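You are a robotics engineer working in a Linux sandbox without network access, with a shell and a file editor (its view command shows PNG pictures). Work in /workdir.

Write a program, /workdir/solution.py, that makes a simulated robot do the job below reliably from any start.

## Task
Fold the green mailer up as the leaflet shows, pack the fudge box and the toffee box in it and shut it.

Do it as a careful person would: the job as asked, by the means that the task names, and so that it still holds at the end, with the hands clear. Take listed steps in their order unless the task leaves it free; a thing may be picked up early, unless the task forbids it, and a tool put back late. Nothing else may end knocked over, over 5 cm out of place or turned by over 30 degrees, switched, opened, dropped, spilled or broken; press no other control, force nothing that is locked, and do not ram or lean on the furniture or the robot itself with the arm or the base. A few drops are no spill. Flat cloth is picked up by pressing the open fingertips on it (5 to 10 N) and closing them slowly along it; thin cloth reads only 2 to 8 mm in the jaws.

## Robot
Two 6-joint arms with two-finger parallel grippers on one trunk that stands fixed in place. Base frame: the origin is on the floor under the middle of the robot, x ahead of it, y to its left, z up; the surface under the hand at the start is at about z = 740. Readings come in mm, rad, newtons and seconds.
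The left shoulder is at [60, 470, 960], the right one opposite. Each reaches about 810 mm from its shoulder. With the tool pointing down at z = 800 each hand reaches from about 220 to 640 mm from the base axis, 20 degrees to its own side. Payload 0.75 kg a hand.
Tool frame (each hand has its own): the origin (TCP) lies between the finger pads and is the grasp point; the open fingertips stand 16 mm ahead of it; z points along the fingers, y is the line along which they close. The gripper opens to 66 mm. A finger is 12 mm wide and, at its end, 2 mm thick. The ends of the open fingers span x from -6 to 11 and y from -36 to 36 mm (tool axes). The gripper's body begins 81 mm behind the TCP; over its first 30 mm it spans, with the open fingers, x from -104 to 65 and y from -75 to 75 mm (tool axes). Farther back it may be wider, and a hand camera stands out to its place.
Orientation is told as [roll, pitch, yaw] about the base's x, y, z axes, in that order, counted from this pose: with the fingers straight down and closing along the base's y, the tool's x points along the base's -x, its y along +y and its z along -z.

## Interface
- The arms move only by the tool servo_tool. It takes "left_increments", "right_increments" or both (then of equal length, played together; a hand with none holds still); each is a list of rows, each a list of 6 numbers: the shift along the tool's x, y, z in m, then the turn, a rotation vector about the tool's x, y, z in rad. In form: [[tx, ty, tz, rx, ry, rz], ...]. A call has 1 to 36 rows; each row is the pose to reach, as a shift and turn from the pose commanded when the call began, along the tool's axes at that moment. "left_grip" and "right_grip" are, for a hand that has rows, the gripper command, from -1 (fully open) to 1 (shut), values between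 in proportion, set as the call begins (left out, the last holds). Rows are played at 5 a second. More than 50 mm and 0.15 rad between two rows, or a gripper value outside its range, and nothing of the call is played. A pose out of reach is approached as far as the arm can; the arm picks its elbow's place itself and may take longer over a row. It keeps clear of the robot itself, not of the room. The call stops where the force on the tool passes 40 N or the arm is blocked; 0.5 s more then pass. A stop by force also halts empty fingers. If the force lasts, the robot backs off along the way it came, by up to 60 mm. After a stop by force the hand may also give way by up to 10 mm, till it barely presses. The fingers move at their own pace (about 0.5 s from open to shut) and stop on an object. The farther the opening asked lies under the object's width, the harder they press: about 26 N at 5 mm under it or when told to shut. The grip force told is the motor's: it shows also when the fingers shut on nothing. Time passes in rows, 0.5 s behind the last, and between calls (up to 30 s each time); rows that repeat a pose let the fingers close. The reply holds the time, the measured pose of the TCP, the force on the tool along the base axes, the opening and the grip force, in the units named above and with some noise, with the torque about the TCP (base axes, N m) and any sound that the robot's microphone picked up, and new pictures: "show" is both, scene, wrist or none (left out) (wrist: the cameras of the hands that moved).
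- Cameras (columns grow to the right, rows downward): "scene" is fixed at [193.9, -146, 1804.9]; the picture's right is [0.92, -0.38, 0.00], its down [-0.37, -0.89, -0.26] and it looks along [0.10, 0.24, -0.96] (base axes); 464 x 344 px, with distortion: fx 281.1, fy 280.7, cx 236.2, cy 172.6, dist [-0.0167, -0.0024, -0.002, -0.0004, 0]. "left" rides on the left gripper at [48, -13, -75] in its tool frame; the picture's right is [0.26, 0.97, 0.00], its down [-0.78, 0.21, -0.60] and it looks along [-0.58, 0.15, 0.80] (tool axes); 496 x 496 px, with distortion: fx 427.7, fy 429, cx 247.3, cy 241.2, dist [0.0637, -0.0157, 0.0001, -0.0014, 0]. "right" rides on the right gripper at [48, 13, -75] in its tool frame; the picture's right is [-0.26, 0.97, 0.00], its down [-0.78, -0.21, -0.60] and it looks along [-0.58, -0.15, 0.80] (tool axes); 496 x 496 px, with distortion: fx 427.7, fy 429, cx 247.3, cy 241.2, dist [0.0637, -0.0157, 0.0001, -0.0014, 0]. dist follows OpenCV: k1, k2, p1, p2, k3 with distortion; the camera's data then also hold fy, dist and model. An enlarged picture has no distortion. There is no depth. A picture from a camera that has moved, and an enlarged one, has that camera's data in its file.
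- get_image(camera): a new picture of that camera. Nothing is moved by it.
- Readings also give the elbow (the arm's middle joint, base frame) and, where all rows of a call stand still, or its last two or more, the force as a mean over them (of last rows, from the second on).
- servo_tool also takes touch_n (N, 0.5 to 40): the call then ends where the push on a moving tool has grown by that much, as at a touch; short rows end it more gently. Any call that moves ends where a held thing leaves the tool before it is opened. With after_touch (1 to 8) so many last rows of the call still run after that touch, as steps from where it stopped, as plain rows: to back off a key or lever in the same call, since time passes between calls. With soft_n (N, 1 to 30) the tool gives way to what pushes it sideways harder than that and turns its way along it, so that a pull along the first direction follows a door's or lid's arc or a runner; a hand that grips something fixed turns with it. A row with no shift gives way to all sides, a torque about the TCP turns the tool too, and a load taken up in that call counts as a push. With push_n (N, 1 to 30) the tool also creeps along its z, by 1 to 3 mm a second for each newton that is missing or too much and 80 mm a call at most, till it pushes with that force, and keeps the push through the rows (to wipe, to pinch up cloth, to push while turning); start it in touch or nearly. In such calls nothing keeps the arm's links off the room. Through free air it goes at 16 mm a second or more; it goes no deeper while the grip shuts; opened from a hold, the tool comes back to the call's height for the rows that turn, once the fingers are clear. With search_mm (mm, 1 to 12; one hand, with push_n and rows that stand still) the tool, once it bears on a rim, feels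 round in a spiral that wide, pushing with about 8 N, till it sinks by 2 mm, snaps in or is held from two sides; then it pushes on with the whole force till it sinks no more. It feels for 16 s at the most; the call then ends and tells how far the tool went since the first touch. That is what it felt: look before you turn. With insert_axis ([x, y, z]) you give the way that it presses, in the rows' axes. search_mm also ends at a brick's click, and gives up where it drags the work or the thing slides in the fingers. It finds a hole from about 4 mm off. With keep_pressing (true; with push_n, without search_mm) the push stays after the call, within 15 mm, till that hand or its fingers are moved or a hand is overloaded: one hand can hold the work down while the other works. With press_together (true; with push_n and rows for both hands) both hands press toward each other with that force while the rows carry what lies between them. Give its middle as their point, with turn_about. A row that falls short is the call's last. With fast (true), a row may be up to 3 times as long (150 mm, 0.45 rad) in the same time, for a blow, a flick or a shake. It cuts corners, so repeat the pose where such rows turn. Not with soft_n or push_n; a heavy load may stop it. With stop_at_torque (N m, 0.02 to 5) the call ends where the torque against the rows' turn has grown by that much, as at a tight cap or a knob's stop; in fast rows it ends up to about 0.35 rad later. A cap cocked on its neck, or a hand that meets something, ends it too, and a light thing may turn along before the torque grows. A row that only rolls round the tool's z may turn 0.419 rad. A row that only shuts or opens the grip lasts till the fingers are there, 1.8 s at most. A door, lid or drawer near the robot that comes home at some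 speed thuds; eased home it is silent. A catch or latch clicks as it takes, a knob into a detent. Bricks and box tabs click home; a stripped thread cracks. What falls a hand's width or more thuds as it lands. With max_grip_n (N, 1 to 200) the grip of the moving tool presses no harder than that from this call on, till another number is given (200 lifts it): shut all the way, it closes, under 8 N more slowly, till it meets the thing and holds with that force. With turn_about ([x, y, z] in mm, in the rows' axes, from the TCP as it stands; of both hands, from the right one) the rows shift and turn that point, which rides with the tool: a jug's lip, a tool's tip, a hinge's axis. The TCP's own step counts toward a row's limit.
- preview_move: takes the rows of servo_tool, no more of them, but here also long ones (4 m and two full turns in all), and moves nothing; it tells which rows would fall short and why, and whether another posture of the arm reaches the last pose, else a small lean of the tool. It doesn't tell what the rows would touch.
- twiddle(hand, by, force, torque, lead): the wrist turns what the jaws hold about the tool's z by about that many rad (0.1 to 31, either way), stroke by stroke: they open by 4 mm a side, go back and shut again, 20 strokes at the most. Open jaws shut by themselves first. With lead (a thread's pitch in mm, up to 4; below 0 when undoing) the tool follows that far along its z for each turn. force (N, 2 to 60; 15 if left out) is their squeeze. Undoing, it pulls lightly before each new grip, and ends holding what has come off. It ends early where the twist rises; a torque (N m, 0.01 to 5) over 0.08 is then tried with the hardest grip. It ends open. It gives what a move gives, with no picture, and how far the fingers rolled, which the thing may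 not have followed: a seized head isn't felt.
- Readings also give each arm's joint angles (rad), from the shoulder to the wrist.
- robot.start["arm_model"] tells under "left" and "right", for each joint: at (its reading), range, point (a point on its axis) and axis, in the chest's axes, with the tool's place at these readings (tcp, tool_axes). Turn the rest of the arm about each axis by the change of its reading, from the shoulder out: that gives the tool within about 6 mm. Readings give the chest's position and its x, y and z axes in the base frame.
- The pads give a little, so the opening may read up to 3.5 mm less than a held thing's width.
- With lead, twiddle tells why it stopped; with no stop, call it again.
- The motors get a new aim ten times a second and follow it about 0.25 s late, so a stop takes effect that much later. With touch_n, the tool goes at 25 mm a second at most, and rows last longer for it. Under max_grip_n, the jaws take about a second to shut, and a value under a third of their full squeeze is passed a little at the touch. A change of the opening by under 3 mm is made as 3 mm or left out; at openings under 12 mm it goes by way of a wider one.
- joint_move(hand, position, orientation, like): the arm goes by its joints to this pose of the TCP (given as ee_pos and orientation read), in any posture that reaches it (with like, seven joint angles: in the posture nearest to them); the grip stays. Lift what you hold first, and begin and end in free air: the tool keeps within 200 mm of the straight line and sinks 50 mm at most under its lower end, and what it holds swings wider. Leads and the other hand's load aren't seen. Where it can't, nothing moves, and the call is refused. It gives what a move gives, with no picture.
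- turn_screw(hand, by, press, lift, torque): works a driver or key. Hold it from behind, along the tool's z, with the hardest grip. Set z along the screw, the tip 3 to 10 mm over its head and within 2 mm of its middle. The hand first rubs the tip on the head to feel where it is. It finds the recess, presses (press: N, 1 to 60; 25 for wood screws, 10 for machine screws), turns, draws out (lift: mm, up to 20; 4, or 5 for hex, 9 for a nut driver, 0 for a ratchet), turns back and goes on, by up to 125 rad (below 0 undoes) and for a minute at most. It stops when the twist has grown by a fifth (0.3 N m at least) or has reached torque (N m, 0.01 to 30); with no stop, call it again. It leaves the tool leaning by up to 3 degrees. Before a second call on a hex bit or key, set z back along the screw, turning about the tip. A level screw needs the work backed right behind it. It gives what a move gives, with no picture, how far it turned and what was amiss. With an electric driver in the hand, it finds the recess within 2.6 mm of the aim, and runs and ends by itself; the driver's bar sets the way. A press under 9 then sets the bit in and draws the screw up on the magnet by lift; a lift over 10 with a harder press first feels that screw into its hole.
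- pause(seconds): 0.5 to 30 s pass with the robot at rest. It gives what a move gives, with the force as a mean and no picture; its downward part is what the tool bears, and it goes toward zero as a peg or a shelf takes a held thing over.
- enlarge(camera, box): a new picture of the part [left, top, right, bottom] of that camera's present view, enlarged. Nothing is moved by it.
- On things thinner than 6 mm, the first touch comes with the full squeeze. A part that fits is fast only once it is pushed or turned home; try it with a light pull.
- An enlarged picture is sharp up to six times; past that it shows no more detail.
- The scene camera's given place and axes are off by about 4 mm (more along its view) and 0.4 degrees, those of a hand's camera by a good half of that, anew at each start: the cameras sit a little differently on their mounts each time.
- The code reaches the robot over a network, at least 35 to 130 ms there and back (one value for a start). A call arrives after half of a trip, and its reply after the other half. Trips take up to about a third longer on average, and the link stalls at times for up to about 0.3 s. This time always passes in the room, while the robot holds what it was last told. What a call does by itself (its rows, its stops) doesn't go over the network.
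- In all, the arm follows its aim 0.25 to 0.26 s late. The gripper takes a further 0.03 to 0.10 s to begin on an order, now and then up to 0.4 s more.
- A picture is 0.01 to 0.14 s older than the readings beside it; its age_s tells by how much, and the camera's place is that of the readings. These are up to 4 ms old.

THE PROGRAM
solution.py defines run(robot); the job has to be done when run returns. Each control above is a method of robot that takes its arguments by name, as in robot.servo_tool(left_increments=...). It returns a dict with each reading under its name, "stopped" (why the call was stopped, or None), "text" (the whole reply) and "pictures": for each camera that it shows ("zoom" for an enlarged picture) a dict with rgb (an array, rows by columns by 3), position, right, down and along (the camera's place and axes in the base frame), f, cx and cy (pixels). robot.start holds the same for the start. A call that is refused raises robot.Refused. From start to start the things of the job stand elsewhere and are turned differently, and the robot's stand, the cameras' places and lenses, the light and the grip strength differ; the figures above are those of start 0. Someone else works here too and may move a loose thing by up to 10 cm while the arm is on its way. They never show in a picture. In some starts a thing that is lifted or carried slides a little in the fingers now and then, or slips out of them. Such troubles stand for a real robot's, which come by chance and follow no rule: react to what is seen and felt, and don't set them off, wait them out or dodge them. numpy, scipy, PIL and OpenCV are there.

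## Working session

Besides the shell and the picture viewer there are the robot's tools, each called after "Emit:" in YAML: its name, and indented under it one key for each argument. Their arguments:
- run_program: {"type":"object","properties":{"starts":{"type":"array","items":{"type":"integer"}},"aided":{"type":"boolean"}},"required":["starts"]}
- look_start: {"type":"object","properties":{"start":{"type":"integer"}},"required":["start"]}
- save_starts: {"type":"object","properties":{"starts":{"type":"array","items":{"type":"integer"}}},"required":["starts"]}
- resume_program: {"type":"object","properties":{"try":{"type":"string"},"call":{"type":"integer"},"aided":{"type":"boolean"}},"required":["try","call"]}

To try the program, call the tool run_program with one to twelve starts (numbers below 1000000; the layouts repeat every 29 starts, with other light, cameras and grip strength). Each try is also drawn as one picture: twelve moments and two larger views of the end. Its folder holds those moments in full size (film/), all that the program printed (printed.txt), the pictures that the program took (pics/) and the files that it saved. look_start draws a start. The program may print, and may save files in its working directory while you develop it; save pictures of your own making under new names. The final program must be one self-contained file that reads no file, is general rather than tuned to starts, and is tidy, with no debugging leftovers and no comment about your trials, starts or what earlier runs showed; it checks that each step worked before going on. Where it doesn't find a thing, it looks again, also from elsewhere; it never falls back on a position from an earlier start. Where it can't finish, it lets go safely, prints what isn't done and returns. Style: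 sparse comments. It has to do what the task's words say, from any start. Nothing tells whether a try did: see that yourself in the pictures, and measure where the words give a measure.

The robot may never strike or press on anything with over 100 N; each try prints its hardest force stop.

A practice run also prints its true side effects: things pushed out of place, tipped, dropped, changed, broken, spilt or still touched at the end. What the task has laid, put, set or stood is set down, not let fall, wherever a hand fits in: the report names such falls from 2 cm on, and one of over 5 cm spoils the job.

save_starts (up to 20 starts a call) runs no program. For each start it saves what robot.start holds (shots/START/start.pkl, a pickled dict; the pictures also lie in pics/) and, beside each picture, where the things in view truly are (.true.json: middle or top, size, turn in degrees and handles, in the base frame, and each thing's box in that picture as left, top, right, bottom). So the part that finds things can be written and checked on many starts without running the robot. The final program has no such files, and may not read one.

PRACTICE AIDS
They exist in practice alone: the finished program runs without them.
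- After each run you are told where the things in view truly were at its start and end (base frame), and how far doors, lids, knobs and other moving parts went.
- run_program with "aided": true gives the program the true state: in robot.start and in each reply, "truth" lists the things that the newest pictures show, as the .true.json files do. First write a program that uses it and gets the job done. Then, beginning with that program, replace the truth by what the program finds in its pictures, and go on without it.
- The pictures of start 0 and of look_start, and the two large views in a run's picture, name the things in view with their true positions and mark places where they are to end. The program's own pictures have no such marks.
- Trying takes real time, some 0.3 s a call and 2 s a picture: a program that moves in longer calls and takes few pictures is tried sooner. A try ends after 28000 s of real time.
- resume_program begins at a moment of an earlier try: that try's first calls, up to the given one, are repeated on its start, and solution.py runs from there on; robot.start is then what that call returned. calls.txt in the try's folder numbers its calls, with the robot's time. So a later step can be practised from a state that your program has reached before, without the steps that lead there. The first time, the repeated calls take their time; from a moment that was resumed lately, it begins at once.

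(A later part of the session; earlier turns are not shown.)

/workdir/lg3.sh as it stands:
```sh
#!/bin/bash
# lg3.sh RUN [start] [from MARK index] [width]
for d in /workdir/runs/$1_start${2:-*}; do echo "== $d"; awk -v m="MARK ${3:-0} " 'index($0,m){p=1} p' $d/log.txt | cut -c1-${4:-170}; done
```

```bash
cd /workdir; ./lg3.sh 068 18 0 210 | tail -32; grep -E "take_up|pry" runs/068_start18/trace.txt | cut -c1-150; ./lg3.sh 068 15 8 190
```

```text
#19    fudge [378.0, 340.0, 751.0] -25.0 0 fresh [-221.6, 464.3]
#22    fudge [378.0, 340.0, 751.0] -25.0 0 fresh [-221.6, 464.3]
#36    (344,-173,-29.3) F0 B0 l0 t- |e-,0 s0,-,- w0 |e0,0 s0,0,0 w0
#41    (344,-173,-29.3) F0 B0 l0 t- |e-,0 s0,-,- w0 |e0,0 s0,0,0 w0
#60    (315,-19,-36.2) F- B0 l0 t0 |e0,- s0,0,0 w- |e-,0 s0,0,0 w0
#65    (315,-19,-36.2) F- B- l- t- |e0,0 s0,0,0 w0 |e0,0 s0,0,0 w0
#73 >> stopped in row 2 (right hand): the force on the tool passed its limit at 43 N (the readings are from after the stop); the commanded pose is now the measured one
#73 SETBACK laying out the work | stopped in row 2 (right hand): the force on the tool passed its limit at 43 N (the readings are from after the stop); the commanded pose is now the measured one [([81.7, 142.3,
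#76    (298,-0,-16.4) F- B0 l- t- |e0,0 s0,0,0 w0 |e-,0 s0,0,0 w0
#90    (298,-0,-16.4) F- B0 l0 t- |e0,0 s0,0,0 w- |e-,0 s0,0,0 w0
#93    (298,-0,-16.4) F- B0 l0 t- |e0,0 s0,0,0 w- |e-,0 s0,0,0 w0
#102    (298,-0,-16.4) F- B0 l0 t0 |e0,0 s0,0,0 w0 |e-,0 s0,-,- w0
#102 cal [0.3, -0.0, -0.8] [1.5, 0.0, 0.0, -1.8, -2.0, -2.7] [-0.1, 0.3, -0.1, 2.9, -0.7, 4.3] 0.42
#104    toffee [401.0, -477.0, 750.0] 60.0 0 fresh [233.3, -428.6]
#106    fudge [384.0, 449.0, 751.0] 1.0 0 fresh [-43.8, 455.2]
#110    (298,-0,-16.4) F- B0 l0 t- |e0,0 s0,0,0 w- |e-,0 s0,0,0 w0
#115    (298,0,-16.3) F- B- l- t- |e0,0 s0,0,0 w0 |e0,0 s0,0,0 w0
#128    (294,-2,-3.7) F- B- l- t- |e0,0 s0,0,0 w0 |e0,0 s0,0,0 w0
#131    (294,-2,-3.7) F- B- l- t- |e0,0 s0,0,0 w0 |e0,0 s0,0,0 w0
#140    (294,-2,-3.7) F- B0 l0 t0 |e-,0 s0,0,0 w0 |e-,0 s0,0,- w0
#140 cal [0.8, 0.0, -0.8] [1.4, 0.0, -0.1, -1.7, -1.9, -2.8] [-1.9, -0.3, 0.4, 3.4, 2.0, 3.0] 0.4
#140 MARK 1 the back wall t 171 Fmax [22.0, 39.0]
#144    (294,-2,-3.7) F- B0 l0 t0 |e-,0 s0,0,0 w0 |e-,0 s0,0,- w0
#161    (294,-3,-3.9) F- B0 l0 t0 |e-,0 s0,0,0 w0 |e-,0 s0,0,- w0
#161 SETBACK the back wall | the wing stays flat [([212.8, 141.1, 69.9], [14.0, -11.0, -2.0], 66.0), ([203.5, -61.9, 5.3], [6.0, 5.0, 19.0], 0.0)]
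#164    (294,-3,-3.9) F- B0 l0 t0 |e-,0 s0,0,0 w0 |e-,0 s0,0,- w0
#178    (293,-3,-4.0) F- B- l- t- |e0,0 s0,0,0 w0 |e0,0 s0,0,0 w0
#182    (293,-3,-4.0) F- B0 l0 t0 |e-,0 s0,0,0 w0 |e-,0 s0,0,- w0
#199    (294,-2,-4.2) F- B0 l0 t0 |e-,0 s0,0,0 w0 |e-,0 s0,0,- w0
#199 SETBACK the back wall | the wing stays flat [([213.2, 138.1, 67.8], [14.0, -10.0, -2.0], 66.0), ([204.1, -60.4, 5.4], [7.0, 4.0, 19.0], 0.0)]
#202    (294,-2,-4.2) F- B0 l0 t0 |e-,0 s0,0,0 w0 |e-,0 s0,0,- w0
#216    (294,-2,-4.2) F- B- l- t- |e0,0 s0,0,0 w0 |e0,0 s0,0,0 w0
#149 1 play:9<take_up:13 l [213,135,7] F[-8,6,2] g66.0 r [204,-62,6] F[9,11,18] g0.0 
#150 1 play:9<take_up:14 l [214,135,4] F[6,-5,14] g66.0 r [204,-62,5] F[8,9,19] g0.0 
#151 1 play:9<take_up:16 l [216,127,3] F[-13,15,10] g66.0 r [204,-63,5] F[8,9,20] g0.0 
#152 1 play:9<take_up:22 l [213,117,12] F[0,6,-6] g66.0 r [204,-63,5] F[7,6,23] g0.0 
#153 1 play:9<take_up:23 l [210,106,34] F[-1,1,-4] g66.0 r [204,-63,5] F[7,8,21] g0.0 
#154 1 play:9<take_up:24 l [213,147,45] F[13,-9,-3] g66.0 r [204,-63,5] F[8,7,20] g0.0 
#155 1 play:9<pry:6 l [212,131,12] F[-12,9,2] g66.0 r [204,-63,5] F[7,8,20] g0.0 
#156 1 play:9<pry:7 l [215,128,5] F[-15,12,7] g66.0 r [204,-64,5] F[7,7,19] g0.0 
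#157 1 play:9<pry:8 l [207,81,46] F[-15,12,0] g66.0 r [204,-64,5] F[6,7,20] g0.0 
#158 1 play:9<pry:13 l [214,139,70] F[14,-11,-2] g66.0 r [204,-64,5] F[6,5,19] g0.0 
#187 1 play:9<take_up:13 l [213,136,7] F[-12,8,4] g66.0 r [204,-59,6] F[10,8,19] g0.0 
#188 1 play:9<take_up:14 l [214,135,4] F[9,-5,14] g66.0 r [204,-59,5] F[10,7,19] g0.0 
#189 1 play:9<take_up:16 l [216,125,4] F[-14,16,12] g66.0 r [204,-59,5] F[9,7,20] g0.0 
#190 1 play:9<take_up:22 l [216,119,12] F[14,-3,-5] g66.0 r [205,-60,5] F[7,4,22] g0.0 
#191 1 play:9<take_up:23 l [209,103,34] F[3,-2,-4] g66.0 r [204,-60,5] F[8,5,21] g0.0 
#192 1 play:9<take_up:24 l [215,148,42] F[13,-10,-3] g66.0 r [204,-60,5] F[8,5,20] g0.0 
#193 1 play:9<pry:6 l [214,134,6] F[-12,9,4] g66.0 r [204,-60,5] F[7,5,20] g0.0 
#194 1 play:9<pry:7 l [217,130,6] F[-14,13,7] g66.0 r [204,-60,5] F[7,5,20] g0.0 
#195 1 play:9<pry:8 l [207,81,45] F[-14,12,1] g66.0 r [204,-60,5] F[8,6,20] g0.0 
#196 1 play:9<pry:13 l [214,138,68] F[14,-10,-2] g66.0 r [204,-60,5] F[7,4,19] g0.0 
== /workdir/runs/068_start15
#274 MARK 8 the right side wall t 459 Fmax [20.0, 12.0]
#282    (400,6,-2.1) F84 B88 l0 t0 |e88,85 s0,0,- w10 |e-,- s-,0,0 w0
#316    (399,8,-2.1) F84 B87 l- t- |e88,85 s0,0,- w- |e88,87 s0,15,4 w0
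#358    (397,7,-1.8) F84 B87 l0 t- |e88,85 s0,0,- w- |e88,- s27,46,6 w0
#373 >> stopped in row 3 (right hand): the force on the tool passed its limit at 45 N (the readings are from after the stop); the commanded pose is now the measured one
#375 SETBACK the right side wall | stopped in row 3 (right hand): the force on the tool passed its limit at 45 N (the readings are from after the stop); the commanded pose is now the measure
#378    (400,10,-1.4) F92 B87 l0 t- |e88,85 s0,0,- w- |e153,- s86,43,64 w0
#412    (399,11,-1.6) F- B- l0 t- |e88,85 s0,0,0 w10 |e91,87 s46,55,37 w0
#417    (399,11,-1.5) F86 B87 l0 t0 |e88,85 s0,0,- w10 |e-,- s-,55,37 w0
#476    (399,13,-1.3) F86 B87 l0 t- |e88,85 s0,0,- w10 |e-,- s90,69,109 w0
#476 MARK 9 leaning the lid back t 623 Fmax [21.0, 37.0]
#484    (399,13,-1.6) F86 B87 l0 t0 |e-,- s-,0,0 w10 |e90,90 s90,69,109 w0
#503    (399,13,-1.3) F86 B81 l-23 t- |e88,85 s0,0,- w9 |e-,89 s88,57,84 w0
#503 MARK 10 the left side wall t 659 Fmax [12.0, 21.0]
#526    (399,10,-1.6) F86 B81 l-23 t- |e88,85 s0,18,1 w9 |e-,89 s88,58,83 w-
#568    (398,10,-1.5) F86 B81 l-23 t- |e88,85 s28,44,3 w9 |e-,89 s88,59,82 w-
#615    (399,9,-1.3) F85 B86 l-22 t- |e90,90 s90,69,109 w9 |e-,89 s86,61,80 w-
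#615 MARK 11 the tuck flap t 739 Fmax [21.0, 21.0]
#645    (399,9,-1.6) F85 B84 l- t77 |e90,90 s90,69,109 w9 |e-,89 s87,61,79 w-
#645 MARK 12 the left wing t 785 Fmax [19.0, 20.0]
#653    (397,-0,-0.3) F85 B84 l-20 t- |e90,- s-,70,109 w9 |e89,86 s51,52,61 w-
#688    (397,-1,-0.4) F85 B84 l- t- |e90,90 s90,-,108 w95 |e89,87 s50,52,61 w-
#688 MARK 13 the right wing t 823 Fmax [15.0, 18.0]
#697    (397,-1,-0.1) F85 B84 l-21 t77 |e-,90 s90,70,108 w94 |e89,87 s-,52,61 w-
#735    (396,-0,-0.4) F85 B84 l- t- |e90,90 s90,70,108 w- |e89,87 s-,54,62 w95
#735 MARK 14 packing the toffee box t 880 Fmax [22.0, 15.0]
#741    toffee [436.0, -494.0, 750.0] 154.0 0 fresh [43.1, -493.4]
#746    toffee [436.0, -494.0, 750.0] 154.0 0 fresh [43.1, -493.4]
#770    (396,-0,-0.3) F85 B- l- t- |e90,90 s90,70,108 w94 |e89,87 s50,54,62 w95
#791    (396,-0,-0.3) F85 B84 l-20 t77 |e-,- s-,70,- w94 |e89,87 s50,54,62 w95
#793    toffee [431.0, -31.0, 753.0] -91.0 0 fresh [34.8, -30.4]
#793 MARK 15 packing the fudge box t 923 Fmax [8.0, 14.0]
#796    fudge [388.0, 445.0, 751.0] 0.0 0 fresh [-10.8, 445.4]
#801    fudge [388.0, 445.0, 751.0] 0.0 0 fresh [-10.8, 445.4]
#825    (396,-0,-0.3) F- B- l- t- |e90,90 s90,70,108 w94 |e89,87 s50,54,62 w95
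#846    (396,-0,-0.4) F85 B84 l-20 t77 |e90,90 s90,70,108 w94 |e-,- s-,54,62 w-
#848    fudge [382.0, 26.0, 754.0] -91.0 0 fresh [-14.5, 26.2]
#848 MARK 16 shutting the lid t 956 Fmax [14.0, 8.0]
#852    (396,-0,-0.3) F85 B84 l-20 t- |e90,90 s90,70,108 w94 |e89,87 s50,54,62 w95
#881    (405,-4,-7.4) F86 B87 l-18 t76 |e-,- s-,70,- w94 |e111,111 s54,54,65 w94
#883 >> left hand out of reach, approached as far as the arm can: row 20 (row 20: joint 2 at its end (1 is at the shoulder); short by 7.0 mm and 0.017 rad)
#890 >> left hand out of reach, approached as far as the arm can: row 4 (row 4: joint 2 at its end (1 is at the shoulder); short by 4.0 mm and 0.035 rad)
#893 >> left hand out of reach, approached as far as the arm can: row 1 (row 1: joint 2 at its end (1 is at the shoulder); short by 4.0 mm and 0.035 rad)
#896 >> left hand out of reach, approached as far as the arm can: row 1 (row 1: joint 2 at its end (1 is at the shoulder); short by 18.0 mm and 0.017 rad)
#928    (405,-4,-7.4) F- B88 l-19 t76 |e-,- s-,76,91 w94 |e111,111 s54,54,65 w94
#928 SETBACK shutting the lid | the lid is not shut [([0.9, 80.2, 169.9], [-1.0, -1.0, -5.0], 65.7), ([5.2, -96.9, 73.1], [-0.0, -3.0, 16.0], 0.0)]
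#931    (405,-4,-7.4) F86 B88 l- t76 |e-,- s-,76,91 w94 |e111,111 s54,54,65 w94
#966    (405,-4,-7.2) F- B- l-20 t- |e90,90 s89,76,91 w94 |e91,87 s51,54,65 w94
#970    (405,-4,-7.4) F86 B88 l-20 t76 |e90,- s-,76,- w- |e91,87 s51,54,65 w94
#999    (407,-4,-7.6) F86 B87 l-17 t76 |e-,- s-,75,- w76 |e88,85 s50,54,65 w94
#1002 >> left hand out of reach, approached as far as the arm can: row 3 (row 3: joint 2 at its end (1 is at the shoulder); short by 16.0 mm and 0.0 rad)
#1008 >> left hand out of reach, approached as far as the arm can: row 6 (row 6: joint 2 at its end (1 is at the shoulder); short by 4.0 mm and 0.035 rad)
#1011 >> left hand out of reach, approached as far as the arm can: row 1 (row 1: joint 2 at its end (1 is at the shoulder); short by 4.0 mm and 0.035 rad)
#1014 >> left hand out of reach, approached as far as the arm can: row 1 (row 1: joint 2 at its end (1 is at the shoulder); short by 17.0 mm and 0.0 rad)
#1046    (407,-4,-7.6) F87 B88 l-17 t- |e-,90 s-,75,- w76 |e90,87 s49,54,66 w94
#1046 SETBACK shutting the lid | the lid is not shut [([31.0, 125.0, 174.0], [-2.0, -0.0, -4.0], 65.7), ([3.7, -104.5, 72.9], [-1.0, -2.0, 17.0], 0.0)]
#1049    (407,-4,-7.6) F87 B88 l-17 t- |e-,- s89,75,- w76 |e90,87 s49,54,66 w94
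#1056 >> left hand out of reach, approached as far as the arm can: row 3 (row 3: joint 6 at its end (1 is at the shoulder); short by 7.0 mm and 0.087 rad)
#1059 >> left hand out of reach, approached as far as the arm can: row 2 (row 2: joint 6 at its end (1 is at the shoulder); short by 15.0 mm and 0.052 rad)
#1062 >> left hand out of reach, approached as far as the arm can: row 1 (row 1: joint 6 at its end (1 is at the shoulder); short by 9.0 mm and 0.0 rad)
#1080 >> left hand out of reach, approached as far as the arm can: row 2 (row 2: joint 6 at its end (1 is at the shoulder); short by 14.0 mm and 0.017 rad)
#1083    (407,-4,-7.7) F- B- l- t- |e90,90 s89,75,90 w76 |e90,85 s48,54,65 w94
```

```bash
cd /workdir && ./lg3.sh 068 0 0 150; ./lg3.sh 068 2 8 150
```

```text
== /workdir/runs/068_start0
#0 MARK 0 laying out the work t 0 Fmax [0, 0]
#4    (302,195,5.8) F- B- l- t- |e0,0 s0,0,0 w0 |e0,0 s0,0,0 w0
#13    (302,195,5.8) F0 B0 l0 t0 |e-,0 s0,-,- w0 |e-,0 s0,0,0 w0
#13 cal [0.4, -0.4, 0.3] [-0.8, -0.1, 0.1, 1.7, -0.2, 2.8] [-0.1, -0.0, -0.3, 1.3, -0.4, -0.2] 0.51
#15    toffee [359.0, -255.0, 750.0] -170.0 0 fresh [11.3, -453.9]
#17    toffee [359.0, -255.0, 750.0] -170.0 0 fresh [11.3, -453.9]
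#20    toffee [359.0, -255.0, 750.0] -170.0 0 fresh [11.3, -453.9]
#30    fudge [382.0, 495.0, 751.0] 18.0 0 fresh [109.8, 290.0]
#34    (302,195,5.8) F0 B0 l0 t- |e0,0 s0,0,0 w0 |e-,0 s0,-,- w0
#39    (302,195,5.8) F0 B0 l0 t- |e0,0 s0,0,0 w0 |e0,0 s0,-,- w-
#56    (298,19,8.4) F- B0 l- t- |e0,0 s0,0,0 w0 |e0,0 s0,0,0 w-
#61    (298,19,8.5) F- B- l- t- |e0,0 s0,0,0 w0 |e0,0 s0,0,0 w0
#73    (299,1,2.7) F- B- l- t- |e0,0 s0,1,0 w0 |e0,0 s0,0,0 w0
#78    (299,1,2.7) F- B- l- t- |e0,0 s0,1,0 w0 |e0,0 s0,0,0 w0
#90    (297,1,1.6) F- B- l- t- |e0,0 s0,1,0 w0 |e0,0 s0,0,0 w0
#95    (297,1,1.6) F- B- l- t- |e0,0 s0,1,0 w0 |e0,0 s0,0,0 w0
#107    (296,2,1.1) F- B- l- t- |e0,0 s0,1,0 w0 |e0,0 s0,0,0 w0
#110    (296,2,1.1) F- B- l- t- |e0,0 s0,1,0 w0 |e0,0 s0,0,0 w0
#119    (296,2,1.0) F- B0 l0 t- |e-,0 s0,1,0 w0 |e-,0 s0,0,0 w0
#119 cal [0.3, -0.1, 0.2] [-0.7, 0.1, 0.0, 1.6, -0.1, 2.5] [-0.1, 0.1, -0.4, 1.6, -0.3, -0.3] 0.45
#119 MARK 1 the back wall t 135 Fmax [38.0, 18.0]
#123    (296,2,1.0) F- B0 l0 t0 |e-,0 s0,1,0 w0 |e-,0 s0,0,- w0
#141    (295,3,-0.3) F- B0 l0 t0 |e-,0 s0,1,0 w28 |e-,0 s0,0,- w0
#147    (296,3,-0.3) F0 B0 l0 t0 |e-,0 s0,-,- w28 |e0,0 s0,0,0 w-
#161    (293,5,1.0) F1 B55 l9 t0 |e-,0 s0,-,- w1 |e0,0 s0,0,0 w-
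#165    (393,1,-1.0) F1 B54 l9 t0 |e-,0 s0,-,- w2 |e0,0 s0,0,0 w-
#174    (386,2,-4.5) F- B- l2 t0 |e-,-13 s1,1,0 w3 |e0,- s0,0,0 w0
#178    (386,2,-4.3) F1 B94 l3 t0 |e-,-13 s1,1,0 w3 |e0,- s0,-,- w0
#190    (373,2,-3.3) F- B84 l3 t0 |e-,-13 s1,1,0 w-1 |e-,-13 s-,0,0 w0
#194    (391,1,-0.5) F- B79 l7 t0 |e-,-13 s0,1,0 w0 |e-,- s0,0,0 w0
#198    (400,2,-1.0) F- B79 l7 t0 |e-,-13 s0,1,0 w0 |e-,- s0,0,0 w0
#203    (399,3,-0.5) F- B- l5 t- |e-,-13 s0,1,0 w1 |e0,-13 s0,0,0 w0
#203 MARK 2 the front wall t 262 Fmax [25.0, 26.0]
#208    (399,3,-0.5) F15 B80 l5 t0 |e1,- s0,-,- w- |e0,-13 s0,0,0 w0
#218    (399,2,-0.5) F44 B80 l5 t- |e1,- s0,1,- w- |e0,-13 s0,0,0 w0
#224    (399,2,-0.5) F44 B80 l5 t0 |e1,- s0,-,- w- |e0,-13 s0,0,0 w0
#235    (401,3,-1.1) F86 B80 l5 t- |e-9,- s0,-,- w1 |e-9,-13 s0,0,0 w0
#236 MARK 3 the left back ear t 323 Fmax [14.0, 18.0]
#243    (401,2,-1.1) F86 B80 l5 t0 |e-9,- s-,1,0 w- |e-9,-13 s0,0,- w0
#254    (400,2,-1.0) F86 B77 l- t- |e-9,84 s0,1,0 w1 |e-9,-13 s0,0,- w-
#254 MARK 4 the left front ear t 365 Fmax [14.0, 18.0]
#265    (399,3,-1.1) F85 B77 l5 t- |e87,84 s0,1,- w1 |e-9,-13 s0,0,- w-
#265 MARK 5 the right back ear t 394 Fmax [12.0, 17.0]
#273    (399,3,-1.3) F85 B77 l5 t- |e87,84 s0,1,0 w1 |e-9,- s-,0,0 w-
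#284    (400,1,-1.1) F85 B77 l- t- |e87,84 s0,1,- w- |e-9,84 s0,0,0 w0
#284 MARK 6 the right front ear t 444 Fmax [22.0, 13.0]
#295    (400,1,-1.0) F84 B77 l5 t- |e87,84 s0,1,- w- |e88,84 s0,0,- w0
#295 MARK 7 setting the back wall upright t 474 Fmax [22.0, 13.0]
#305    (399,1,-1.3) F84 B89 l5 t- |e87,84 s0,1,- w- |e88,84 s0,0,- w0
#305 MARK 8 the right side wall t 488 Fmax [25.0, 10.0]
#313    (400,0,-1.5) F84 B89 l5 t0 |e87,84 s0,1,- w1 |e-,- s-,0,0 w0
#344    (401,1,-1.1) F84 B88 l5 t- |e87,84 s0,1,- w- |e88,- s0,17,5 w0
#386    (400,0,-1.3) F84 B87 l5 t- |e87,84 s0,1,- w- |e88,- s28,44,7 w0
#404 >> stopped in row 3 (right hand): the held thing left the tool; the commanded pose is now the measured one
#420 >> heard: click, click
#440    (400,-0,-1.3) F88 B88 l5 t- |e87,84 s0,1,- w1 |e-,- s90,82,97 w0
#440 MARK 9 leaning the lid back t 594 Fmax [25.0, 25.0]
#448    (400,-0,-1.3) F88 B88 l5 t0 |e87,- s-,1,0 w1 |e-,- s90,82,97 w0
#467    (399,-1,-1.2) F88 B87 l-24 t- |e87,84 s0,1,0 w1 |e-,- s90,82,97 w0
#467 MARK 10 the left side wall t 630 Fmax [12.0, 22.0]
#490    (398,-3,-1.5) F88 B88 l-23 t- |e87,84 s0,17,2 w1 |e-,- s90,82,97 w0
#532    (397,-3,-1.8) F88 B88 l-23 t- |e87,84 s28,44,4 w1 |e-,- s90,82,97 w0
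#565 >> heard: click, click
#582    (397,-4,-1.7) F89 B89 l-23 t0 |e-,- s90,81,98 w1 |e-,- s90,82,97 w0
#582 MARK 11 the tuck flap t 716 Fmax [19.0, 21.0]
#612    (397,-4,-1.8) F89 B89 l-23 t77 |e-,- s90,81,98 w1 |e-,90 s90,82,97 w0
#612 MARK 12 the left wing t 761 Fmax [20.0, 19.0]
#620    (397,-4,-1.8) F89 B89 l-23 t77 |e-,- s90,81,98 w1 |e-,90 s90,82,97 w0
#655    (396,-5,-1.8) F89 B89 l-24 t- |e-,- s90,81,98 w94 |e-,90 s90,82,97 w0
#655 MARK 13 the right wing t 799 Fmax [16.0, 24.0]
#664    (396,-5,-1.8) F89 B89 l-23 t77 |e-,- s90,81,98 w94 |e-,90 s90,82,97 w0
#699    (396,-5,-1.6) F90 B90 l-23 t- |e-,90 s90,81,98 w94 |e-,- s90,82,97 w94
#699 MARK 14 packing the toffee box t 856 Fmax [21.0, 13.0]
#705    toffee [385.0, -446.0, 750.0] 180.0 0 fresh [1.3, -441.1]
#710    toffee [385.0, -446.0, 750.0] 180.0 0 fresh [1.3, -441.1]
#734    (396,-5,-1.6) F90 B90 l-23 t77 |e-,- s90,81,98 w94 |e-,- s90,82,97 w94
#755    (396,-5,-1.7) F90 B90 l-23 t77 |e90,- s-,81,98 w94 |e-,- s90,82,97 w94
#757    toffee [427.0, -35.0, 753.0] -92.0 0 fresh [31.6, -29.1]
#757 MARK 15 packing the fudge box t 898 Fmax [9.0, 13.0]
#760    fudge [382.0, 495.0, 751.0] 17.0 0 fresh [-29.5, 499.3]
#765    fudge [382.0, 495.0, 751.0] 17.0 0 fresh [-29.5, 499.3]
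#789    (396,-5,-1.6) F90 B90 l- t- |e90,90 s90,81,98 w94 |e-,- s90,82,97 w94
#810    (394,-4,-1.3) F89 B90 l-22 t77 |e90,90 s90,81,98 w93 |e-,- s-,82,- w94
#812    fudge [378.0, 17.0, 754.0] -91.0 0 fresh [-16.1, 21.0]
#812 MARK 16 shutting the lid t 933 Fmax [15.0, 8.0]
#816    (394,-4,-1.1) F89 B- l-22 t- |e90,- s90,81,98 w93 |e90,90 s90,82,97 w94
#845    (394,-4,-0.9) F89 B91 l32 t77 |e-,- s-,81,98 w93 |e90,- s90,82,97 w94
#860 >> stopped in row 4 (left hand): the held thing left the tool; the commanded pose is now the measured one
#863 >> stopped in row 1 (left hand): the held thing left the tool; the commanded pose is now the measured one
#894    (394,-4,-1.0) F89 B91 l91 t89 |e90,- s90,81,98 w93 |e90,- s90,82,97 w94
#898 MARK end t 1012 Fmax [15.0, 18.0]
#901    (394,-4,-1.0) F89 B91 l91 t89 |e90,- s90,81,98 w93 |e90,- s90,82,97 w94
== /workdir/runs/068_start2
#302 MARK 8 the right side wall t 494 Fmax [20.0, 11.0]
#310    (397,3,-2.2) F83 B88 l1 t0 |e87,82 s0,0,- w8 |e-,- s-,0,0 w0
#341    (397,7,-2.1) F83 B88 l1 t- |e87,82 s0,0,- w- |e88,85 s0,18,2 w0
#383    (397,6,-1.9) F83 B87 l1 t- |e87,82 s0,0,- w8 |e88,- s28,44,5 w0
#401 >> stopped in row 3 (right hand): the held thing left the tool; the commanded pose is now the measured one
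#420 >> heard: click, click
#437    (396,6,-2.1) F88 B88 l1 t- |e87,82 s0,0,- w- |e90,90 s90,86,93 w0
#437 MARK 9 leaning the lid back t 598 Fmax [24.0, 21.0]
#445    (397,5,-2.0) F88 B88 l1 t0 |e87,82 s-,0,0 w8 |e-,- s90,86,93 w0
#464    (396,4,-2.0) F88 B87 l-23 t- |e87,82 s0,0,0 w8 |e-,90 s-,-,93 w0
#464 MARK 10 the left side wall t 634 Fmax [12.0, 23.0]
#487    (395,3,-2.0) F88 B88 l-23 t0 |e87,82 s0,18,3 w8 |e-,90 s-,-,93 w0
#529    (395,3,-2.2) F88 B88 l-23 t- |e87,82 s26,43,5 w8 |e-,90 s-,-,93 w0
#565 >> heard: click, click
#579    (395,3,-2.2) F89 B89 l-23 t0 |e-,- s90,80,99 w8 |e-,90 s-,-,93 w0
#579 MARK 11 the tuck flap t 716 Fmax [19.0, 20.0]
#609    (395,3,-2.2) F89 B89 l-21 t76 |e-,- s90,80,- w8 |e-,90 s90,-,93 w0
#609 MARK 12 the left wing t 760 Fmax [17.0, 21.0]
#617    (395,3,-2.4) F89 B89 l-21 t76 |e-,- s90,80,- w8 |e-,90 s90,86,93 w0
#652    (395,3,-2.5) F89 B90 l-20 t76 |e-,- s90,80,- w94 |e-,90 s-,86,93 w0
#652 MARK 13 the right wing t 798 Fmax [16.0, 20.0]
#661    (395,3,-2.1) F89 B90 l-21 t75 |e-,90 s90,80,99 w94 |e-,90 s90,86,93 w0
#699    (394,4,-2.4) F90 B90 l-21 t- |e-,90 s90,80,99 w- |e-,90 s90,86,93 w93
#699 MARK 14 packing the toffee box t 854 Fmax [21.0, 12.0]
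#705    toffee [385.0, -446.0, 750.0] 0.0 0 fresh [9.8, -450.0]
#710    toffee [385.0, -446.0, 750.0] 0.0 0 fresh [9.8, -450.0]
#734    (394,4,-2.4) F90 B90 l-21 t75 |e-,- s90,80,99 w94 |e-,- s90,-,93 w93
#755    (395,3,-2.0) F90 B90 l-21 t75 |e90,90 s90,80,99 w94 |e-,- s-,-,93 w93
#757    toffee [427.0, -28.0, 753.0] 87.0 0 fresh [32.8, -30.3]
#757 MARK 15 packing the fudge box t 894 Fmax [8.0, 15.0]
#760    fudge [383.0, 452.0, 751.0] 0.0 0 fresh [-28.3, 447.8]
#765    fudge [383.0, 452.0, 751.0] 0.0 0 fresh [-28.3, 447.8]
#789    (395,3,-1.9) F90 B90 l- t- |e90,90 s90,80,99 w94 |e-,90 s90,86,93 w93
#810    (393,4,-1.0) F89 B90 l-21 t75 |e90,90 s90,80,99 w94 |e-,- s-,86,- w93
#812    fudge [378.0, 26.0, 754.0] -92.0 0 fresh [-15.2, 21.8]
#812 MARK 16 shutting the lid t 927 Fmax [15.0, 8.0]
#816    (393,4,-1.0) F89 B- l-21 t- |e90,- s90,80,99 w94 |e90,90 s90,86,93 w93
#845    (393,4,-1.3) F89 B91 l33 t77 |e-,- s90,80,99 w94 |e90,- s90,87,93 w93
#863 >> stopped in row 3 (left hand): the held thing left the tool; the commanded pose is now the measured one
#890    (394,4,-1.8) F89 B91 l91 t89 |e90,- s90,80,99 w94 |e-,- s90,90,89 w93
#894 MARK end t 1002 Fmax [16.0, 17.0]
#897    (394,4,-1.9) F89 B91 l91 t89 |e90,- s90,80,99 w94 |e-,- s90,90,89 w93
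```

```bash
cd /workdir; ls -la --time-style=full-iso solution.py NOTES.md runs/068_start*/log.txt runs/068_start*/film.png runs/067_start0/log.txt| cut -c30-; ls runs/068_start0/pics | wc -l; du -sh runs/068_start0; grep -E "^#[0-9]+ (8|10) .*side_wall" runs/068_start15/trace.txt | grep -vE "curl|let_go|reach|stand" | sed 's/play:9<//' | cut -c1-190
```

```text
819 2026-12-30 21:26:30.603195775 +0000 NOTES.md
704 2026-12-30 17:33:23.827823905 +0000 runs/067_start0/log.txt
781 1970-01-01 00:00:00.000000000 +0000 runs/068_start0/film.png
238 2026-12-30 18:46:59.431625605 +0000 runs/068_start0/log.txt
680 1970-01-01 00:00:00.000000000 +0000 runs/068_start15/film.png
982 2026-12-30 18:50:03.259617350 +0000 runs/068_start15/log.txt
767 1970-01-01 00:00:00.000000000 +0000 runs/068_start18/film.png
063 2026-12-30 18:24:59.591684878 +0000 runs/068_start18/log.txt
800 1970-01-01 00:00:00.000000000 +0000 runs/068_start2/film.png
224 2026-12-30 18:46:30.883626888 +0000 runs/068_start2/log.txt
553 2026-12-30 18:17:12.447168100 +0000 solution.py
1078
215M	runs/068_start0
#361 8 side_wall:12 l [-6,44,2] F[2,-2,17] g0.0 r [-29,-224,60] F[2,2,3] g66.0 (397,7,-1.8) F84 B87 l0 t- |e88,85 s0,0,- w- |e88,87 s27,46,6 w-
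#364 8 side_wall:13 l [-6,44,2] F[1,-4,17] g0.0 r [-26,-124,55] F[-5,-6,9] g66.0 (397,7,-1.8) F84 B87 l0 t- |e88,85 s0,0,- w- |e97,87 s67,94,12 w0
#366 8 wait:1<side_wall:15 l [-6,44,2] F[2,-3,19] g0.0 (397,7,-1.9) F85 B87 l- t- |e88,85 s0,0,- w- |e99,89 s67,94,12 w0
#369 8 side_wall:16 l [-4,47,1] F[2,-1,20] g0.0 r [-18,-83,68] F[-10,-22,19] g66.0 (400,10,-1.4) F92 B87 l- t- |e88,85 s0,0,- w- |e152,89 s82,66,41 w0
#372 8 side_wall:20 l [-4,47,1] F[2,-1,18] g0.0 r [-18,-81,67] F[-8,-11,34] g65.7 (400,10,-1.4) F92 B87 l- t- |e88,85 s0,0,- w- |e152,89 s83,66,41 w0
#375 8 side_wall:20 l [-4,47,2] F[-3,4,6] g0.0 r [-17,-79,65] F[-2,-3,1] g64.0 (400,10,-1.4) F92 B87 l- t- |e88,85 s0,0,- w- |e153,89 s86,43,64 w0
#432 8 side_wall:12 l [-5,43,1] F[6,-9,17] g0.0 r [-30,-224,63] F[1,1,3] g66.0 (398,12,-1.3) F86 B87 l0 t- |e88,85 s0,0,- w10 |e91,- s46,55,37 w0
#435 8 side_wall:13 l [-5,43,1] F[6,-8,15] g0.0 r [-27,-127,55] F[-8,-8,9] g66.0 (398,12,-1.3) F86 B86 l0 t- |e88,85 s0,-,- w10 |e98,- s52,70,47 w0
#437 8 wait:1<side_wall:15 l [-6,44,1] F[5,-6,16] g0.0 (398,12,-1.4) F86 B86 l0 t- |e88,85 s0,-,- w10 |e102,- s53,70,47 w0
#440 8 side_wall:16 l [-6,44,1] F[4,-6,16] g0.0 r [-28,-80,56] F[-6,-9,1] g66.0 (398,12,-1.4) F86 B87 l0 t- |e88,85 s0,-,- w10 |e91,- s86,69,45 w0
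#443 8 side_wall:20 l [-6,44,1] F[5,-6,16] g0.0 r [-27,-81,48] F[0,3,5] g66.0 (398,12,-1.4) F86 B87 l0 t- |e88,85 s0,-,- w10 |e91,- s85,73,49 w0
#446 8 side_wall:20 l [-6,44,1] F[4,-7,16] g0.0 r [-27,-85,37] F[1,3,3] g57.1 (398,12,-1.4) F86 B87 l0 t- |e88,85 s0,-,- w10 |e89,- s86,76,58 w0
#449 8 side_wall:20 l [-6,44,1] F[3,-5,16] g0.0 r [-26,-91,28] F[2,2,4] g47.2 (398,12,-1.3) F86 B87 l0 t- |e88,85 s0,-,- w10 |e89,- s88,85,60 w0
#452 8 side_wall:20 l [-6,44,1] F[4,-6,17] g0.0 r [-28,-93,22] F[1,3,4] g37.3 (398,12,-1.3) F86 B87 l0 t- |e88,85 s0,-,- w10 |e89,- s89,90,64 w0
#455 8 side_wall:20 l [-6,44,1] F[4,-6,16] g0.0 r [-28,-97,15] F[1,4,5] g30.4 (398,12,-1.3) F86 B87 l0 t- |e88,85 s0,-,- w10 |e90,- s89,95,68 w0
#458 8 side_wall:21 l [-6,45,1] F[3,-5,19] g0.0 r [-27,-103,15] F[0,3,12] g8.2 (399,13,-1.3) F86 B87 l0 t- |e88,85 s0,-,- w10 |e90,- s90,70,110 w0
#461 8 side_wall:25 l [-6,45,1] F[3,-5,21] g0.0 r [-28,-105,86] F[0,-1,-4] g30.4 (399,13,-1.3) F86 B87 l0 t- |e88,85 s0,-,- w10 |e90,- s90,69,109 w0
#464 8 side_wall:26 l [-6,45,1] F[4,-5,20] g0.0 r [-28,-102,81] F[-4,-9,2] g0.0 (399,13,-1.3) F86 B87 l0 t- |e88,85 s0,-,- w10 |e90,- s90,69,109 w0
#467 8 side_wall:28 l [-6,45,1] F[3,-5,18] g0.0 r [-28,-102,76] F[0,1,10] g0.0 (399,13,-1.3) F86 B87 l0 t- |e88,85 s0,-,- w10 |e90,- s90,69,109 w0
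#470 8 side_wall:29 l [-6,45,1] F[2,-4,18] g0.0 r [-28,-102,76] F[3,6,22] g0.0 (399,13,-1.3) F86 B87 l0 t- |e88,85 s0,-,- w10 |e90,- s90,70,109 w0
#473 8 side_wall:30 l [-6,45,1] F[1,-2,21] g0.0 r [-28,-125,112] F[6,8,-3] g0.0 (399,13,-1.3) F86 B87 l0 t- |e88,85 s0,-,- w10 |e90,- s90,69,109 w0
#571 10 side_wall:12 l [-30,223,62] F[1,-2,4] g66.0 r [-7,-44,5] F[0,1,19] g0.0 (398,10,-1.5) F86 B81 l-23 t- |e88,85 s28,44,3 w- |e-,89 s88,59,82 w0
#574 10 side_wall:13 l [-27,126,56] F[-5,6,8] g66.0 r [-7,-44,4] F[2,2,17] g0.0 (398,10,-1.5) F86 B81 l-23 t- |e88,89 s64,93,10 w9 |e-,89 s88,59,82 w-
#576 10 wait:1<side_wall:15 r [-7,-44,4] F[0,1,18] g0.0 (398,10,-1.5) F86 B81 l-23 t- |e88,92 s65,93,10 w9 |e-,89 s88,60,82 w-
#579 10 side_wall:16 l [-27,77,63] F[-8,11,9] g65.3 r [-7,-44,4] F[1,3,17] g0.0 (398,10,-1.5) F85 B86 l-23 t- |e110,118 s92,78,19 w9 |e-,89 s87,61,80 w-
#582 10 side_wall:20 l [-26,77,58] F[-1,1,14] g65.3 r [-7,-44,4] F[1,2,18] g0.0 (398,10,-1.5) F85 B86 l- t- |e114,116 s92,64,41 w9 |e-,89 s87,61,80 w-
#585 10 side_wall:20 l [-26,79,52] F[-3,2,21] g58.1 r [-7,-44,4] F[1,2,17] g0.0 (398,10,-1.5) F85 B86 l- t- |e111,112 s92,45,68 w9 |e-,89 s87,61,80 w-
#588 10 side_wall:20 l [-27,91,29] F[1,-3,5] g46.9 r [-7,-44,5] F[-1,0,20] g0.0 (398,10,-1.6) F85 B86 l-22 t- |e89,89 s87,68,76 w9 |e-,89 s87,61,80 w-
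#591 10 side_wall:20 l [-27,94,21] F[1,-3,3] g37.0 r [-7,-44,5] F[1,0,18] g0.0 (398,10,-1.6) F85 B86 l-22 t- |e89,89 s88,79,75 w9 |e-,89 s87,61,80 w-
#594 10 side_wall:20 l [-27,96,16] F[1,-2,4] g30.4 r [-7,-44,5] F[1,1,19] g0.0 (398,10,-1.6) F85 B86 l-22 t- |e89,89 s89,84,78 w9 |e-,89 s87,61,80 w-
#597 10 side_wall:21 l [-27,104,14] F[0,-1,14] g8.2 r [-7,-45,4] F[1,1,19] g0.0 (399,9,-1.3) F85 B86 l-22 t- |e90,90 s90,69,111 w9 |e-,89 s86,61,80 w-
#600 10 side_wall:25 l [-28,106,86] F[0,1,-6] g30.4 r [-7,-45,4] F[1,0,21] g0.0 (399,9,-1.3) F85 B86 l-22 t- |e90,90 s90,69,109 w9 |e-,89 s86,61,80 w-
#603 10 side_wall:26 l [-28,102,82] F[-5,7,1] g0.0 r [-7,-45,4] F[0,-1,20] g0.0 (399,9,-1.3) F85 B86 l-22 t- |e90,90 s90,69,109 w9 |e-,89 s86,61,80 w-
#606 10 side_wall:28 l [-28,102,74] F[2,-3,6] g0.0 r [-7,-45,4] F[1,0,19] g0.0 (399,9,-1.3) F85 B86 l-22 t- |e90,90 s90,69,109 w9 |e-,89 s86,61,80 w-
#609 10 side_wall:29 l [-28,102,74] F[7,-7,18] g0.0 r [-7,-45,4] F[2,2,18] g0.0 (399,9,-1.3) F85 B86 l-22 t- |e90,90 s90,70,109 w9 |e-,89 s86,61,80 w-
#612 10 side_wall:30 l [-29,124,111] F[6,-7,-3] g0.0 r [-7,-45,4] F[-1,0,20] g0.0 (399,9,-1.3) F85 B86 l-22 t- |e90,90 s90,69,109 w9 |e-,89 s86,61,80 w-
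```

```bash
cd /workdir && for s in 0 2; do echo start $s; grep -E "^#[0-9]+ (8|10) .*(side_wall|recover)" runs/068_start$s/trace.txt | grep -vE "curl|let_go|reach|stand" | sed -E 's/play:[0-9]+<//; s/\([-0-9.,]+\) //; s/ [lt][-0-9]+ t[-0-9]+//; s/ w[-0-9]+//g' | cut -c1-150; done
```

```text
start 0
#389 8 side_wall:12 l [-3,47,1] F[0,-2,23] g0.0 r [-29,-223,64] F[2,1,4] g66.1 F84 B87 |e87,84 s0,1,- |e88,84 s28,44,7
#392 8 side_wall:13 l [-3,47,1] F[0,-2,22] g0.0 r [-28,-126,55] F[-6,-6,6] g66.1 F84 B86 |e87,84 s0,1,- |e89,86 s63,92,14
#394 8 wait:1<side_wall:15 l [-3,47,1] F[0,-1,23] g0.0 F84 B86 |e87,84 s0,1,- |e90,86 s63,92,14
#397 8 side_wall:16 l [-3,47,1] F[1,-2,23] g0.0 r [-27,-78,59] F[-6,-10,3] g65.8 F84 B86 |e87,84 s0,1,- |e89,89 s88,90,15
#400 8 side_wall:20 l [-3,47,1] F[0,-1,22] g0.0 r [-26,-78,51] F[2,3,5] g66.1 F85 B86 |e87,84 s0,1,- |e89,89 s88,92,20
#403 8 side_wall:20 l [-3,47,1] F[0,-2,22] g0.0 r [-25,-84,40] F[2,3,6] g57.1 F86 B86 |e87,84 s0,1,- |e90,90 s90,98,26
#406 8 side_wall:20 l [-3,47,1] F[1,-2,4] g0.0 r [-27,-86,32] F[2,4,0] g45.8 F86 B86 |e87,84 s0,1,- |e90,90 s90,99,38
#410 8 recover:7 l [-3,47,1] F[3,-2,16] g0.0 r [-27,-88,31] F[2,3,4] g45.8 F86 B86 |e87,84 s0,1,- |e90,90 s90,99,41
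#413 8 side_wall:20 l [-3,47,1] F[3,-3,16] g0.0 r [-27,-92,24] F[1,5,5] g37.1 F86 B86 |e87,84 s0,1,- |e90,90 s90,99,53
#416 8 side_wall:20 l [-3,47,1] F[3,-2,17] g0.0 r [-27,-95,17] F[2,4,5] g30.2 F86 B86 |e87,84 s0,1,- |e90,90 s90,99,61
#419 8 side_wall:21 l [-3,47,1] F[4,-4,16] g0.0 r [-27,-98,17] F[2,6,11] g22.3 F86 B86 |e87,84 s0,1,- |e90,90 s89,87,79
#422 8 side_wall:24 l [-5,47,1] F[3,-3,17] g0.0 r [-27,-104,16] F[-7,-10,8] g8.4 F87 B87 |e87,84 s0,1,- |e90,90 s90,81,100
#425 8 side_wall:25 l [-5,47,1] F[2,-2,18] g0.0 r [-30,-104,86] F[-1,-2,-5] g30.4 F88 B87 |e87,84 s0,1,- |e90,90 s90,81,98
#428 8 side_wall:26 l [-5,47,1] F[3,-2,18] g0.0 r [-27,-102,83] F[-4,-8,1] g0.0 F88 B88 |e87,84 s0,1,- |e90,90 s90,81,98
#431 8 side_wall:28 l [-5,47,1] F[3,-2,17] g0.0 r [-28,-102,74] F[2,4,7] g0.0 F88 B88 |e87,84 s0,1,- |e90,90 s90,81,98
#434 8 side_wall:29 l [-5,47,1] F[3,-2,17] g0.0 r [-28,-103,74] F[4,2,14] g0.0 F88 B88 |e87,84 s0,1,- |e90,90 s90,82,98
#437 8 side_wall:30 l [-5,47,1] F[2,-2,18] g0.0 r [-27,-126,110] F[7,7,-4] g0.0 F88 B88 |e87,84 s0,1,- |e90,90 s90,82,97
#535 10 side_wall:12 l [-30,225,64] F[0,-1,3] g66.1 r [-6,-45,3] F[2,2,19] g0.0 F88 B88 |e87,84 s28,44,4 |e-,- s90,82,97
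#538 10 side_wall:13 l [-27,127,54] F[-6,6,6] g66.1 r [-6,-45,3] F[2,1,18] g0.0 F88 B88 |e87,87 s62,95,11 |e-,- s90,82,97
#540 10 wait:1<side_wall:15 r [-6,-45,3] F[2,1,20] g0.0 F88 B88 |e87,87 s62,96,11 |e-,- s90,82,97
#543 10 side_wall:16 l [-26,79,59] F[-5,8,2] g65.8 r [-6,-45,3] F[2,1,18] g0.0 F88 B88 |e90,90 s89,95,9 |e-,- s90,82,97
#546 10 side_wall:20 l [-27,80,51] F[1,-2,4] g66.1 r [-6,-45,3] F[3,1,19] g0.0 F88 B88 |e90,90 s89,98,13 |e-,- s90,82,97
#549 10 side_wall:20 l [-27,84,42] F[2,-3,5] g57.1 r [-6,-45,3] F[2,0,19] g0.0 F88 B88 |e90,90 s90,100,22 |e-,- s90,82,97
#552 10 side_wall:20 l [-26,91,29] F[0,-1,4] g47.0 r [-6,-45,3] F[1,0,19] g0.0 F88 B88 |e90,90 s90,100,41 |e-,- s90,82,97
#555 10 side_wall:20 l [-27,92,25] F[1,-3,6] g35.1 r [-6,-45,3] F[1,2,19] g0.0 F88 B88 |e90,90 s90,100,50 |e-,- s90,82,97
#558 10 side_wall:20 l [-26,95,19] F[1,-4,4] g29.9 r [-6,-46,3] F[2,1,19] g0.0 F88 B88 |e90,90 s90,100,59 |e-,- s90,82,97
#561 10 side_wall:21 l [-26,98,18] F[2,-5,12] g23.5 r [-6,-46,3] F[4,4,18] g0.0 F88 B88 |e90,90 s89,93,71 |e-,- s90,82,97
#564 10 side_wall:24 l [-26,105,18] F[-8,11,11] g8.4 r [-6,-46,3] F[5,4,18] g0.0 F88 B88 |e90,90 s90,76,104 |e-,- s90,82,97
#567 10 side_wall:25 l [-30,104,89] F[0,1,-6] g30.2 r [-6,-46,3] F[3,3,20] g0.0 F89 B89 |e90,90 s90,80,99 |e-,- s90,82,97
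#570 10 side_wall:26 l [-27,102,83] F[-5,7,2] g0.0 r [-6,-46,3] F[4,4,18] g0.0 F89 B89 |e90,90 s90,80,99 |e-,- s90,82,97
#573 10 side_wall:28 l [-27,102,74] F[2,-1,3] g0.0 r [-6,-46,3] F[2,4,18] g0.0 F89 B89 |e90,90 s90,80,99 |e-,- s90,82,97
#576 10 side_wall:29 l [-29,104,73] F[3,-2,13] g0.0 r [-6,-46,3] F[4,4,17] g0.0 F89 B89 |e90,90 s90,81,98 |e-,- s90,82,97
#579 10 side_wall:30 l [-28,125,110] F[6,-8,-2] g0.0 r [-6,-46,3] F[3,2,19] g0.0 F89 B89 |e90,90 s90,81,98 |e-,- s90,82,97
start 2
#386 8 side_wall:12 l [-3,45,2] F[1,-1,20] g0.0 r [-29,-223,64] F[2,2,3] g65.9 F83 B87 |e87,82 s0,0,- |e88,85 s28,44,5
#389 8 side_wall:13 l [-3,45,2] F[1,-1,20] g0.0 r [-28,-125,55] F[-6,-6,6] g65.9 F83 B86 |e87,82 s0,0,- |e92,86 s64,94,11
#391 8 wait:1<side_wall:15 l [-3,45,2] F[0,-1,19] g0.0 F83 B86 |e87,82 s0,0,- |e94,86 s65,94,11
#394 8 side_wall:16 l [-3,45,2] F[0,-1,20] g0.0 r [-28,-77,59] F[-6,-9,2] g65.9 F84 B86 |e87,82 s0,0,- |e93,90 s89,90,14
#397 8 side_wall:20 l [-3,45,2] F[0,0,20] g0.0 r [-27,-78,50] F[0,3,5] g65.9 F85 B86 |e87,82 s0,0,- |e94,90 s90,92,20
#400 8 side_wall:20 l [-3,45,2] F[0,0,20] g0.0 r [-26,-83,40] F[3,4,5] g56.9 F86 B86 |e87,82 s0,0,- |e90,90 s90,99,25
#403 8 side_wall:20 l [-3,45,2] F[-3,4,5] g0.0 r [-27,-87,32] F[0,0,1] g45.6 F86 B86 |e87,82 s0,0,- |e90,90 s90,99,38
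#407 8 recover:7 l [-3,46,2] F[4,-4,16] g0.0 r [-26,-87,31] F[-1,2,5] g45.6 F86 B86 |e87,82 s0,0,- |e90,90 s90,99,38
#410 8 side_wall:20 l [-3,45,2] F[4,-3,18] g0.0 r [-26,-92,24] F[2,5,5] g36.8 F86 B86 |e87,82 s0,0,- |e90,90 s90,99,51
#413 8 side_wall:20 l [-3,46,2] F[4,-3,18] g0.0 r [-26,-95,17] F[2,4,5] g30.0 F86 B86 |e87,82 s0,0,- |e90,90 s90,99,60
#416 8 side_wall:21 l [-3,46,2] F[5,-4,18] g0.0 r [-26,-97,17] F[4,8,11] g23.9 F86 B86 |e87,82 s0,0,- |e90,90 s89,92,72
#419 8 side_wall:24 l [-4,46,2] F[5,-3,18] g0.0 r [-26,-104,17] F[-8,-12,10] g8.4 F86 B86 |e87,82 s0,0,- |e90,90 s90,74,106
#422 8 side_wall:25 l [-4,45,2] F[3,-3,18] g0.0 r [-29,-104,86] F[-1,-1,-6] g30.4 F86 B86 |e87,82 s0,0,- |e90,90 s90,80,99
#425 8 side_wall:26 l [-4,45,2] F[3,-3,19] g0.0 r [-28,-101,82] F[-3,-6,2] g0.0 F87 B87 |e87,82 s0,0,- |e90,90 s90,80,99
#428 8 side_wall:28 l [-4,45,2] F[4,-2,17] g0.0 r [-28,-101,73] F[2,3,8] g0.0 F88 B88 |e87,82 s0,0,- |e90,90 s90,80,99
#431 8 side_wall:29 l [-4,45,2] F[3,-4,17] g0.0 r [-28,-101,72] F[6,10,14] g0.0 F88 B88 |e87,82 s0,0,- |e90,90 s90,86,93
#434 8 side_wall:30 l [-4,45,2] F[2,-1,19] g0.0 r [-26,-124,112] F[6,9,-2] g0.0 F88 B88 |e87,82 s0,0,- |e90,90 s90,86,93
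#532 10 side_wall:12 l [-30,223,63] F[2,-1,4] g65.9 r [-5,-43,2] F[0,2,19] g0.0 F88 B88 |e87,82 s26,43,5 |e-,90 s-,-,93
#535 10 side_wall:13 l [-27,127,53] F[-6,6,5] g65.9 r [-5,-43,2] F[1,1,18] g0.0 F88 B88 |e87,86 s56,98,12 |e-,90 s-,-,93
#537 10 wait:1<side_wall:15 r [-5,-43,2] F[0,1,19] g0.0 F88 B88 |e87,87 s57,98,12 |e-,90 s-,-,93
#540 10 side_wall:16 l [-27,80,58] F[-6,11,3] g65.9 r [-5,-43,2] F[0,2,19] g0.0 F88 B88 |e89,89 s85,91,18 |e-,90 s-,-,93
#543 10 side_wall:20 l [-26,80,52] F[1,-2,6] g65.9 r [-5,-43,2] F[1,2,18] g0.0 F88 B88 |e90,89 s86,90,23 |e-,90 s-,-,93
#546 10 side_wall:20 l [-26,85,40] F[0,-3,5] g56.9 r [-5,-43,2] F[1,0,19] g0.0 F88 B88 |e90,90 s88,99,28 |e-,90 s-,-,93
#549 10 side_wall:20 l [-26,90,30] F[-1,1,4] g48.1 r [-5,-43,2] F[0,1,18] g0.0 F88 B88 |e90,90 s89,98,44 |e-,90 s-,-,93
#552 10 side_wall:20 l [-27,92,24] F[1,-3,5] g37.4 r [-5,-43,2] F[0,0,19] g0.0 F88 B88 |e90,90 s89,98,54 |e-,90 s-,-,93
#555 10 side_wall:20 l [-27,94,17] F[2,-3,5] g30.4 r [-5,-43,2] F[0,1,19] g0.0 F88 B88 |e90,90 s89,98,62 |e-,90 s-,-,93
#558 10 side_wall:21 l [-27,96,17] F[2,-8,12] g22.5 r [-5,-43,2] F[1,2,17] g0.0 F88 B88 |e90,90 s89,88,78 |e-,90 s-,-,93
#561 10 side_wall:24 l [-27,103,17] F[-6,7,7] g8.4 r [-5,-43,2] F[1,1,20] g0.0 F88 B88 |e90,90 s90,75,106 |e-,90 s-,-,93
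#564 10 side_wall:25 l [-28,105,86] F[0,1,-4] g30.4 r [-5,-43,2] F[0,1,20] g0.0 F88 B88 |e90,90 s90,80,99 |e-,90 s-,-,93
#567 10 side_wall:26 l [-27,105,81] F[-6,8,1] g0.0 r [-5,-43,2] F[0,1,19] g0.0 F89 B89 |e90,90 s90,80,99 |e-,90 s-,-,93
#570 10 side_wall:28 l [-27,102,74] F[1,0,3] g0.0 r [-5,-43,2] F[-1,2,20] g0.0 F89 B89 |e90,90 s90,80,99 |e-,90 s-,-,93
#573 10 side_wall:29 l [-28,104,73] F[3,-4,14] g0.0 r [-5,-43,2] F[1,2,18] g0.0 F89 B89 |e90,90 s90,80,99 |e-,90 s-,-,93
#576 10 side_wall:30 l [-26,126,112] F[6,-8,-2] g0.0 r [-5,-43,2] F[0,0,20] g0.0 F89 B89 |e90,90 s90,80,99 |e-,90 s-,-,93
```

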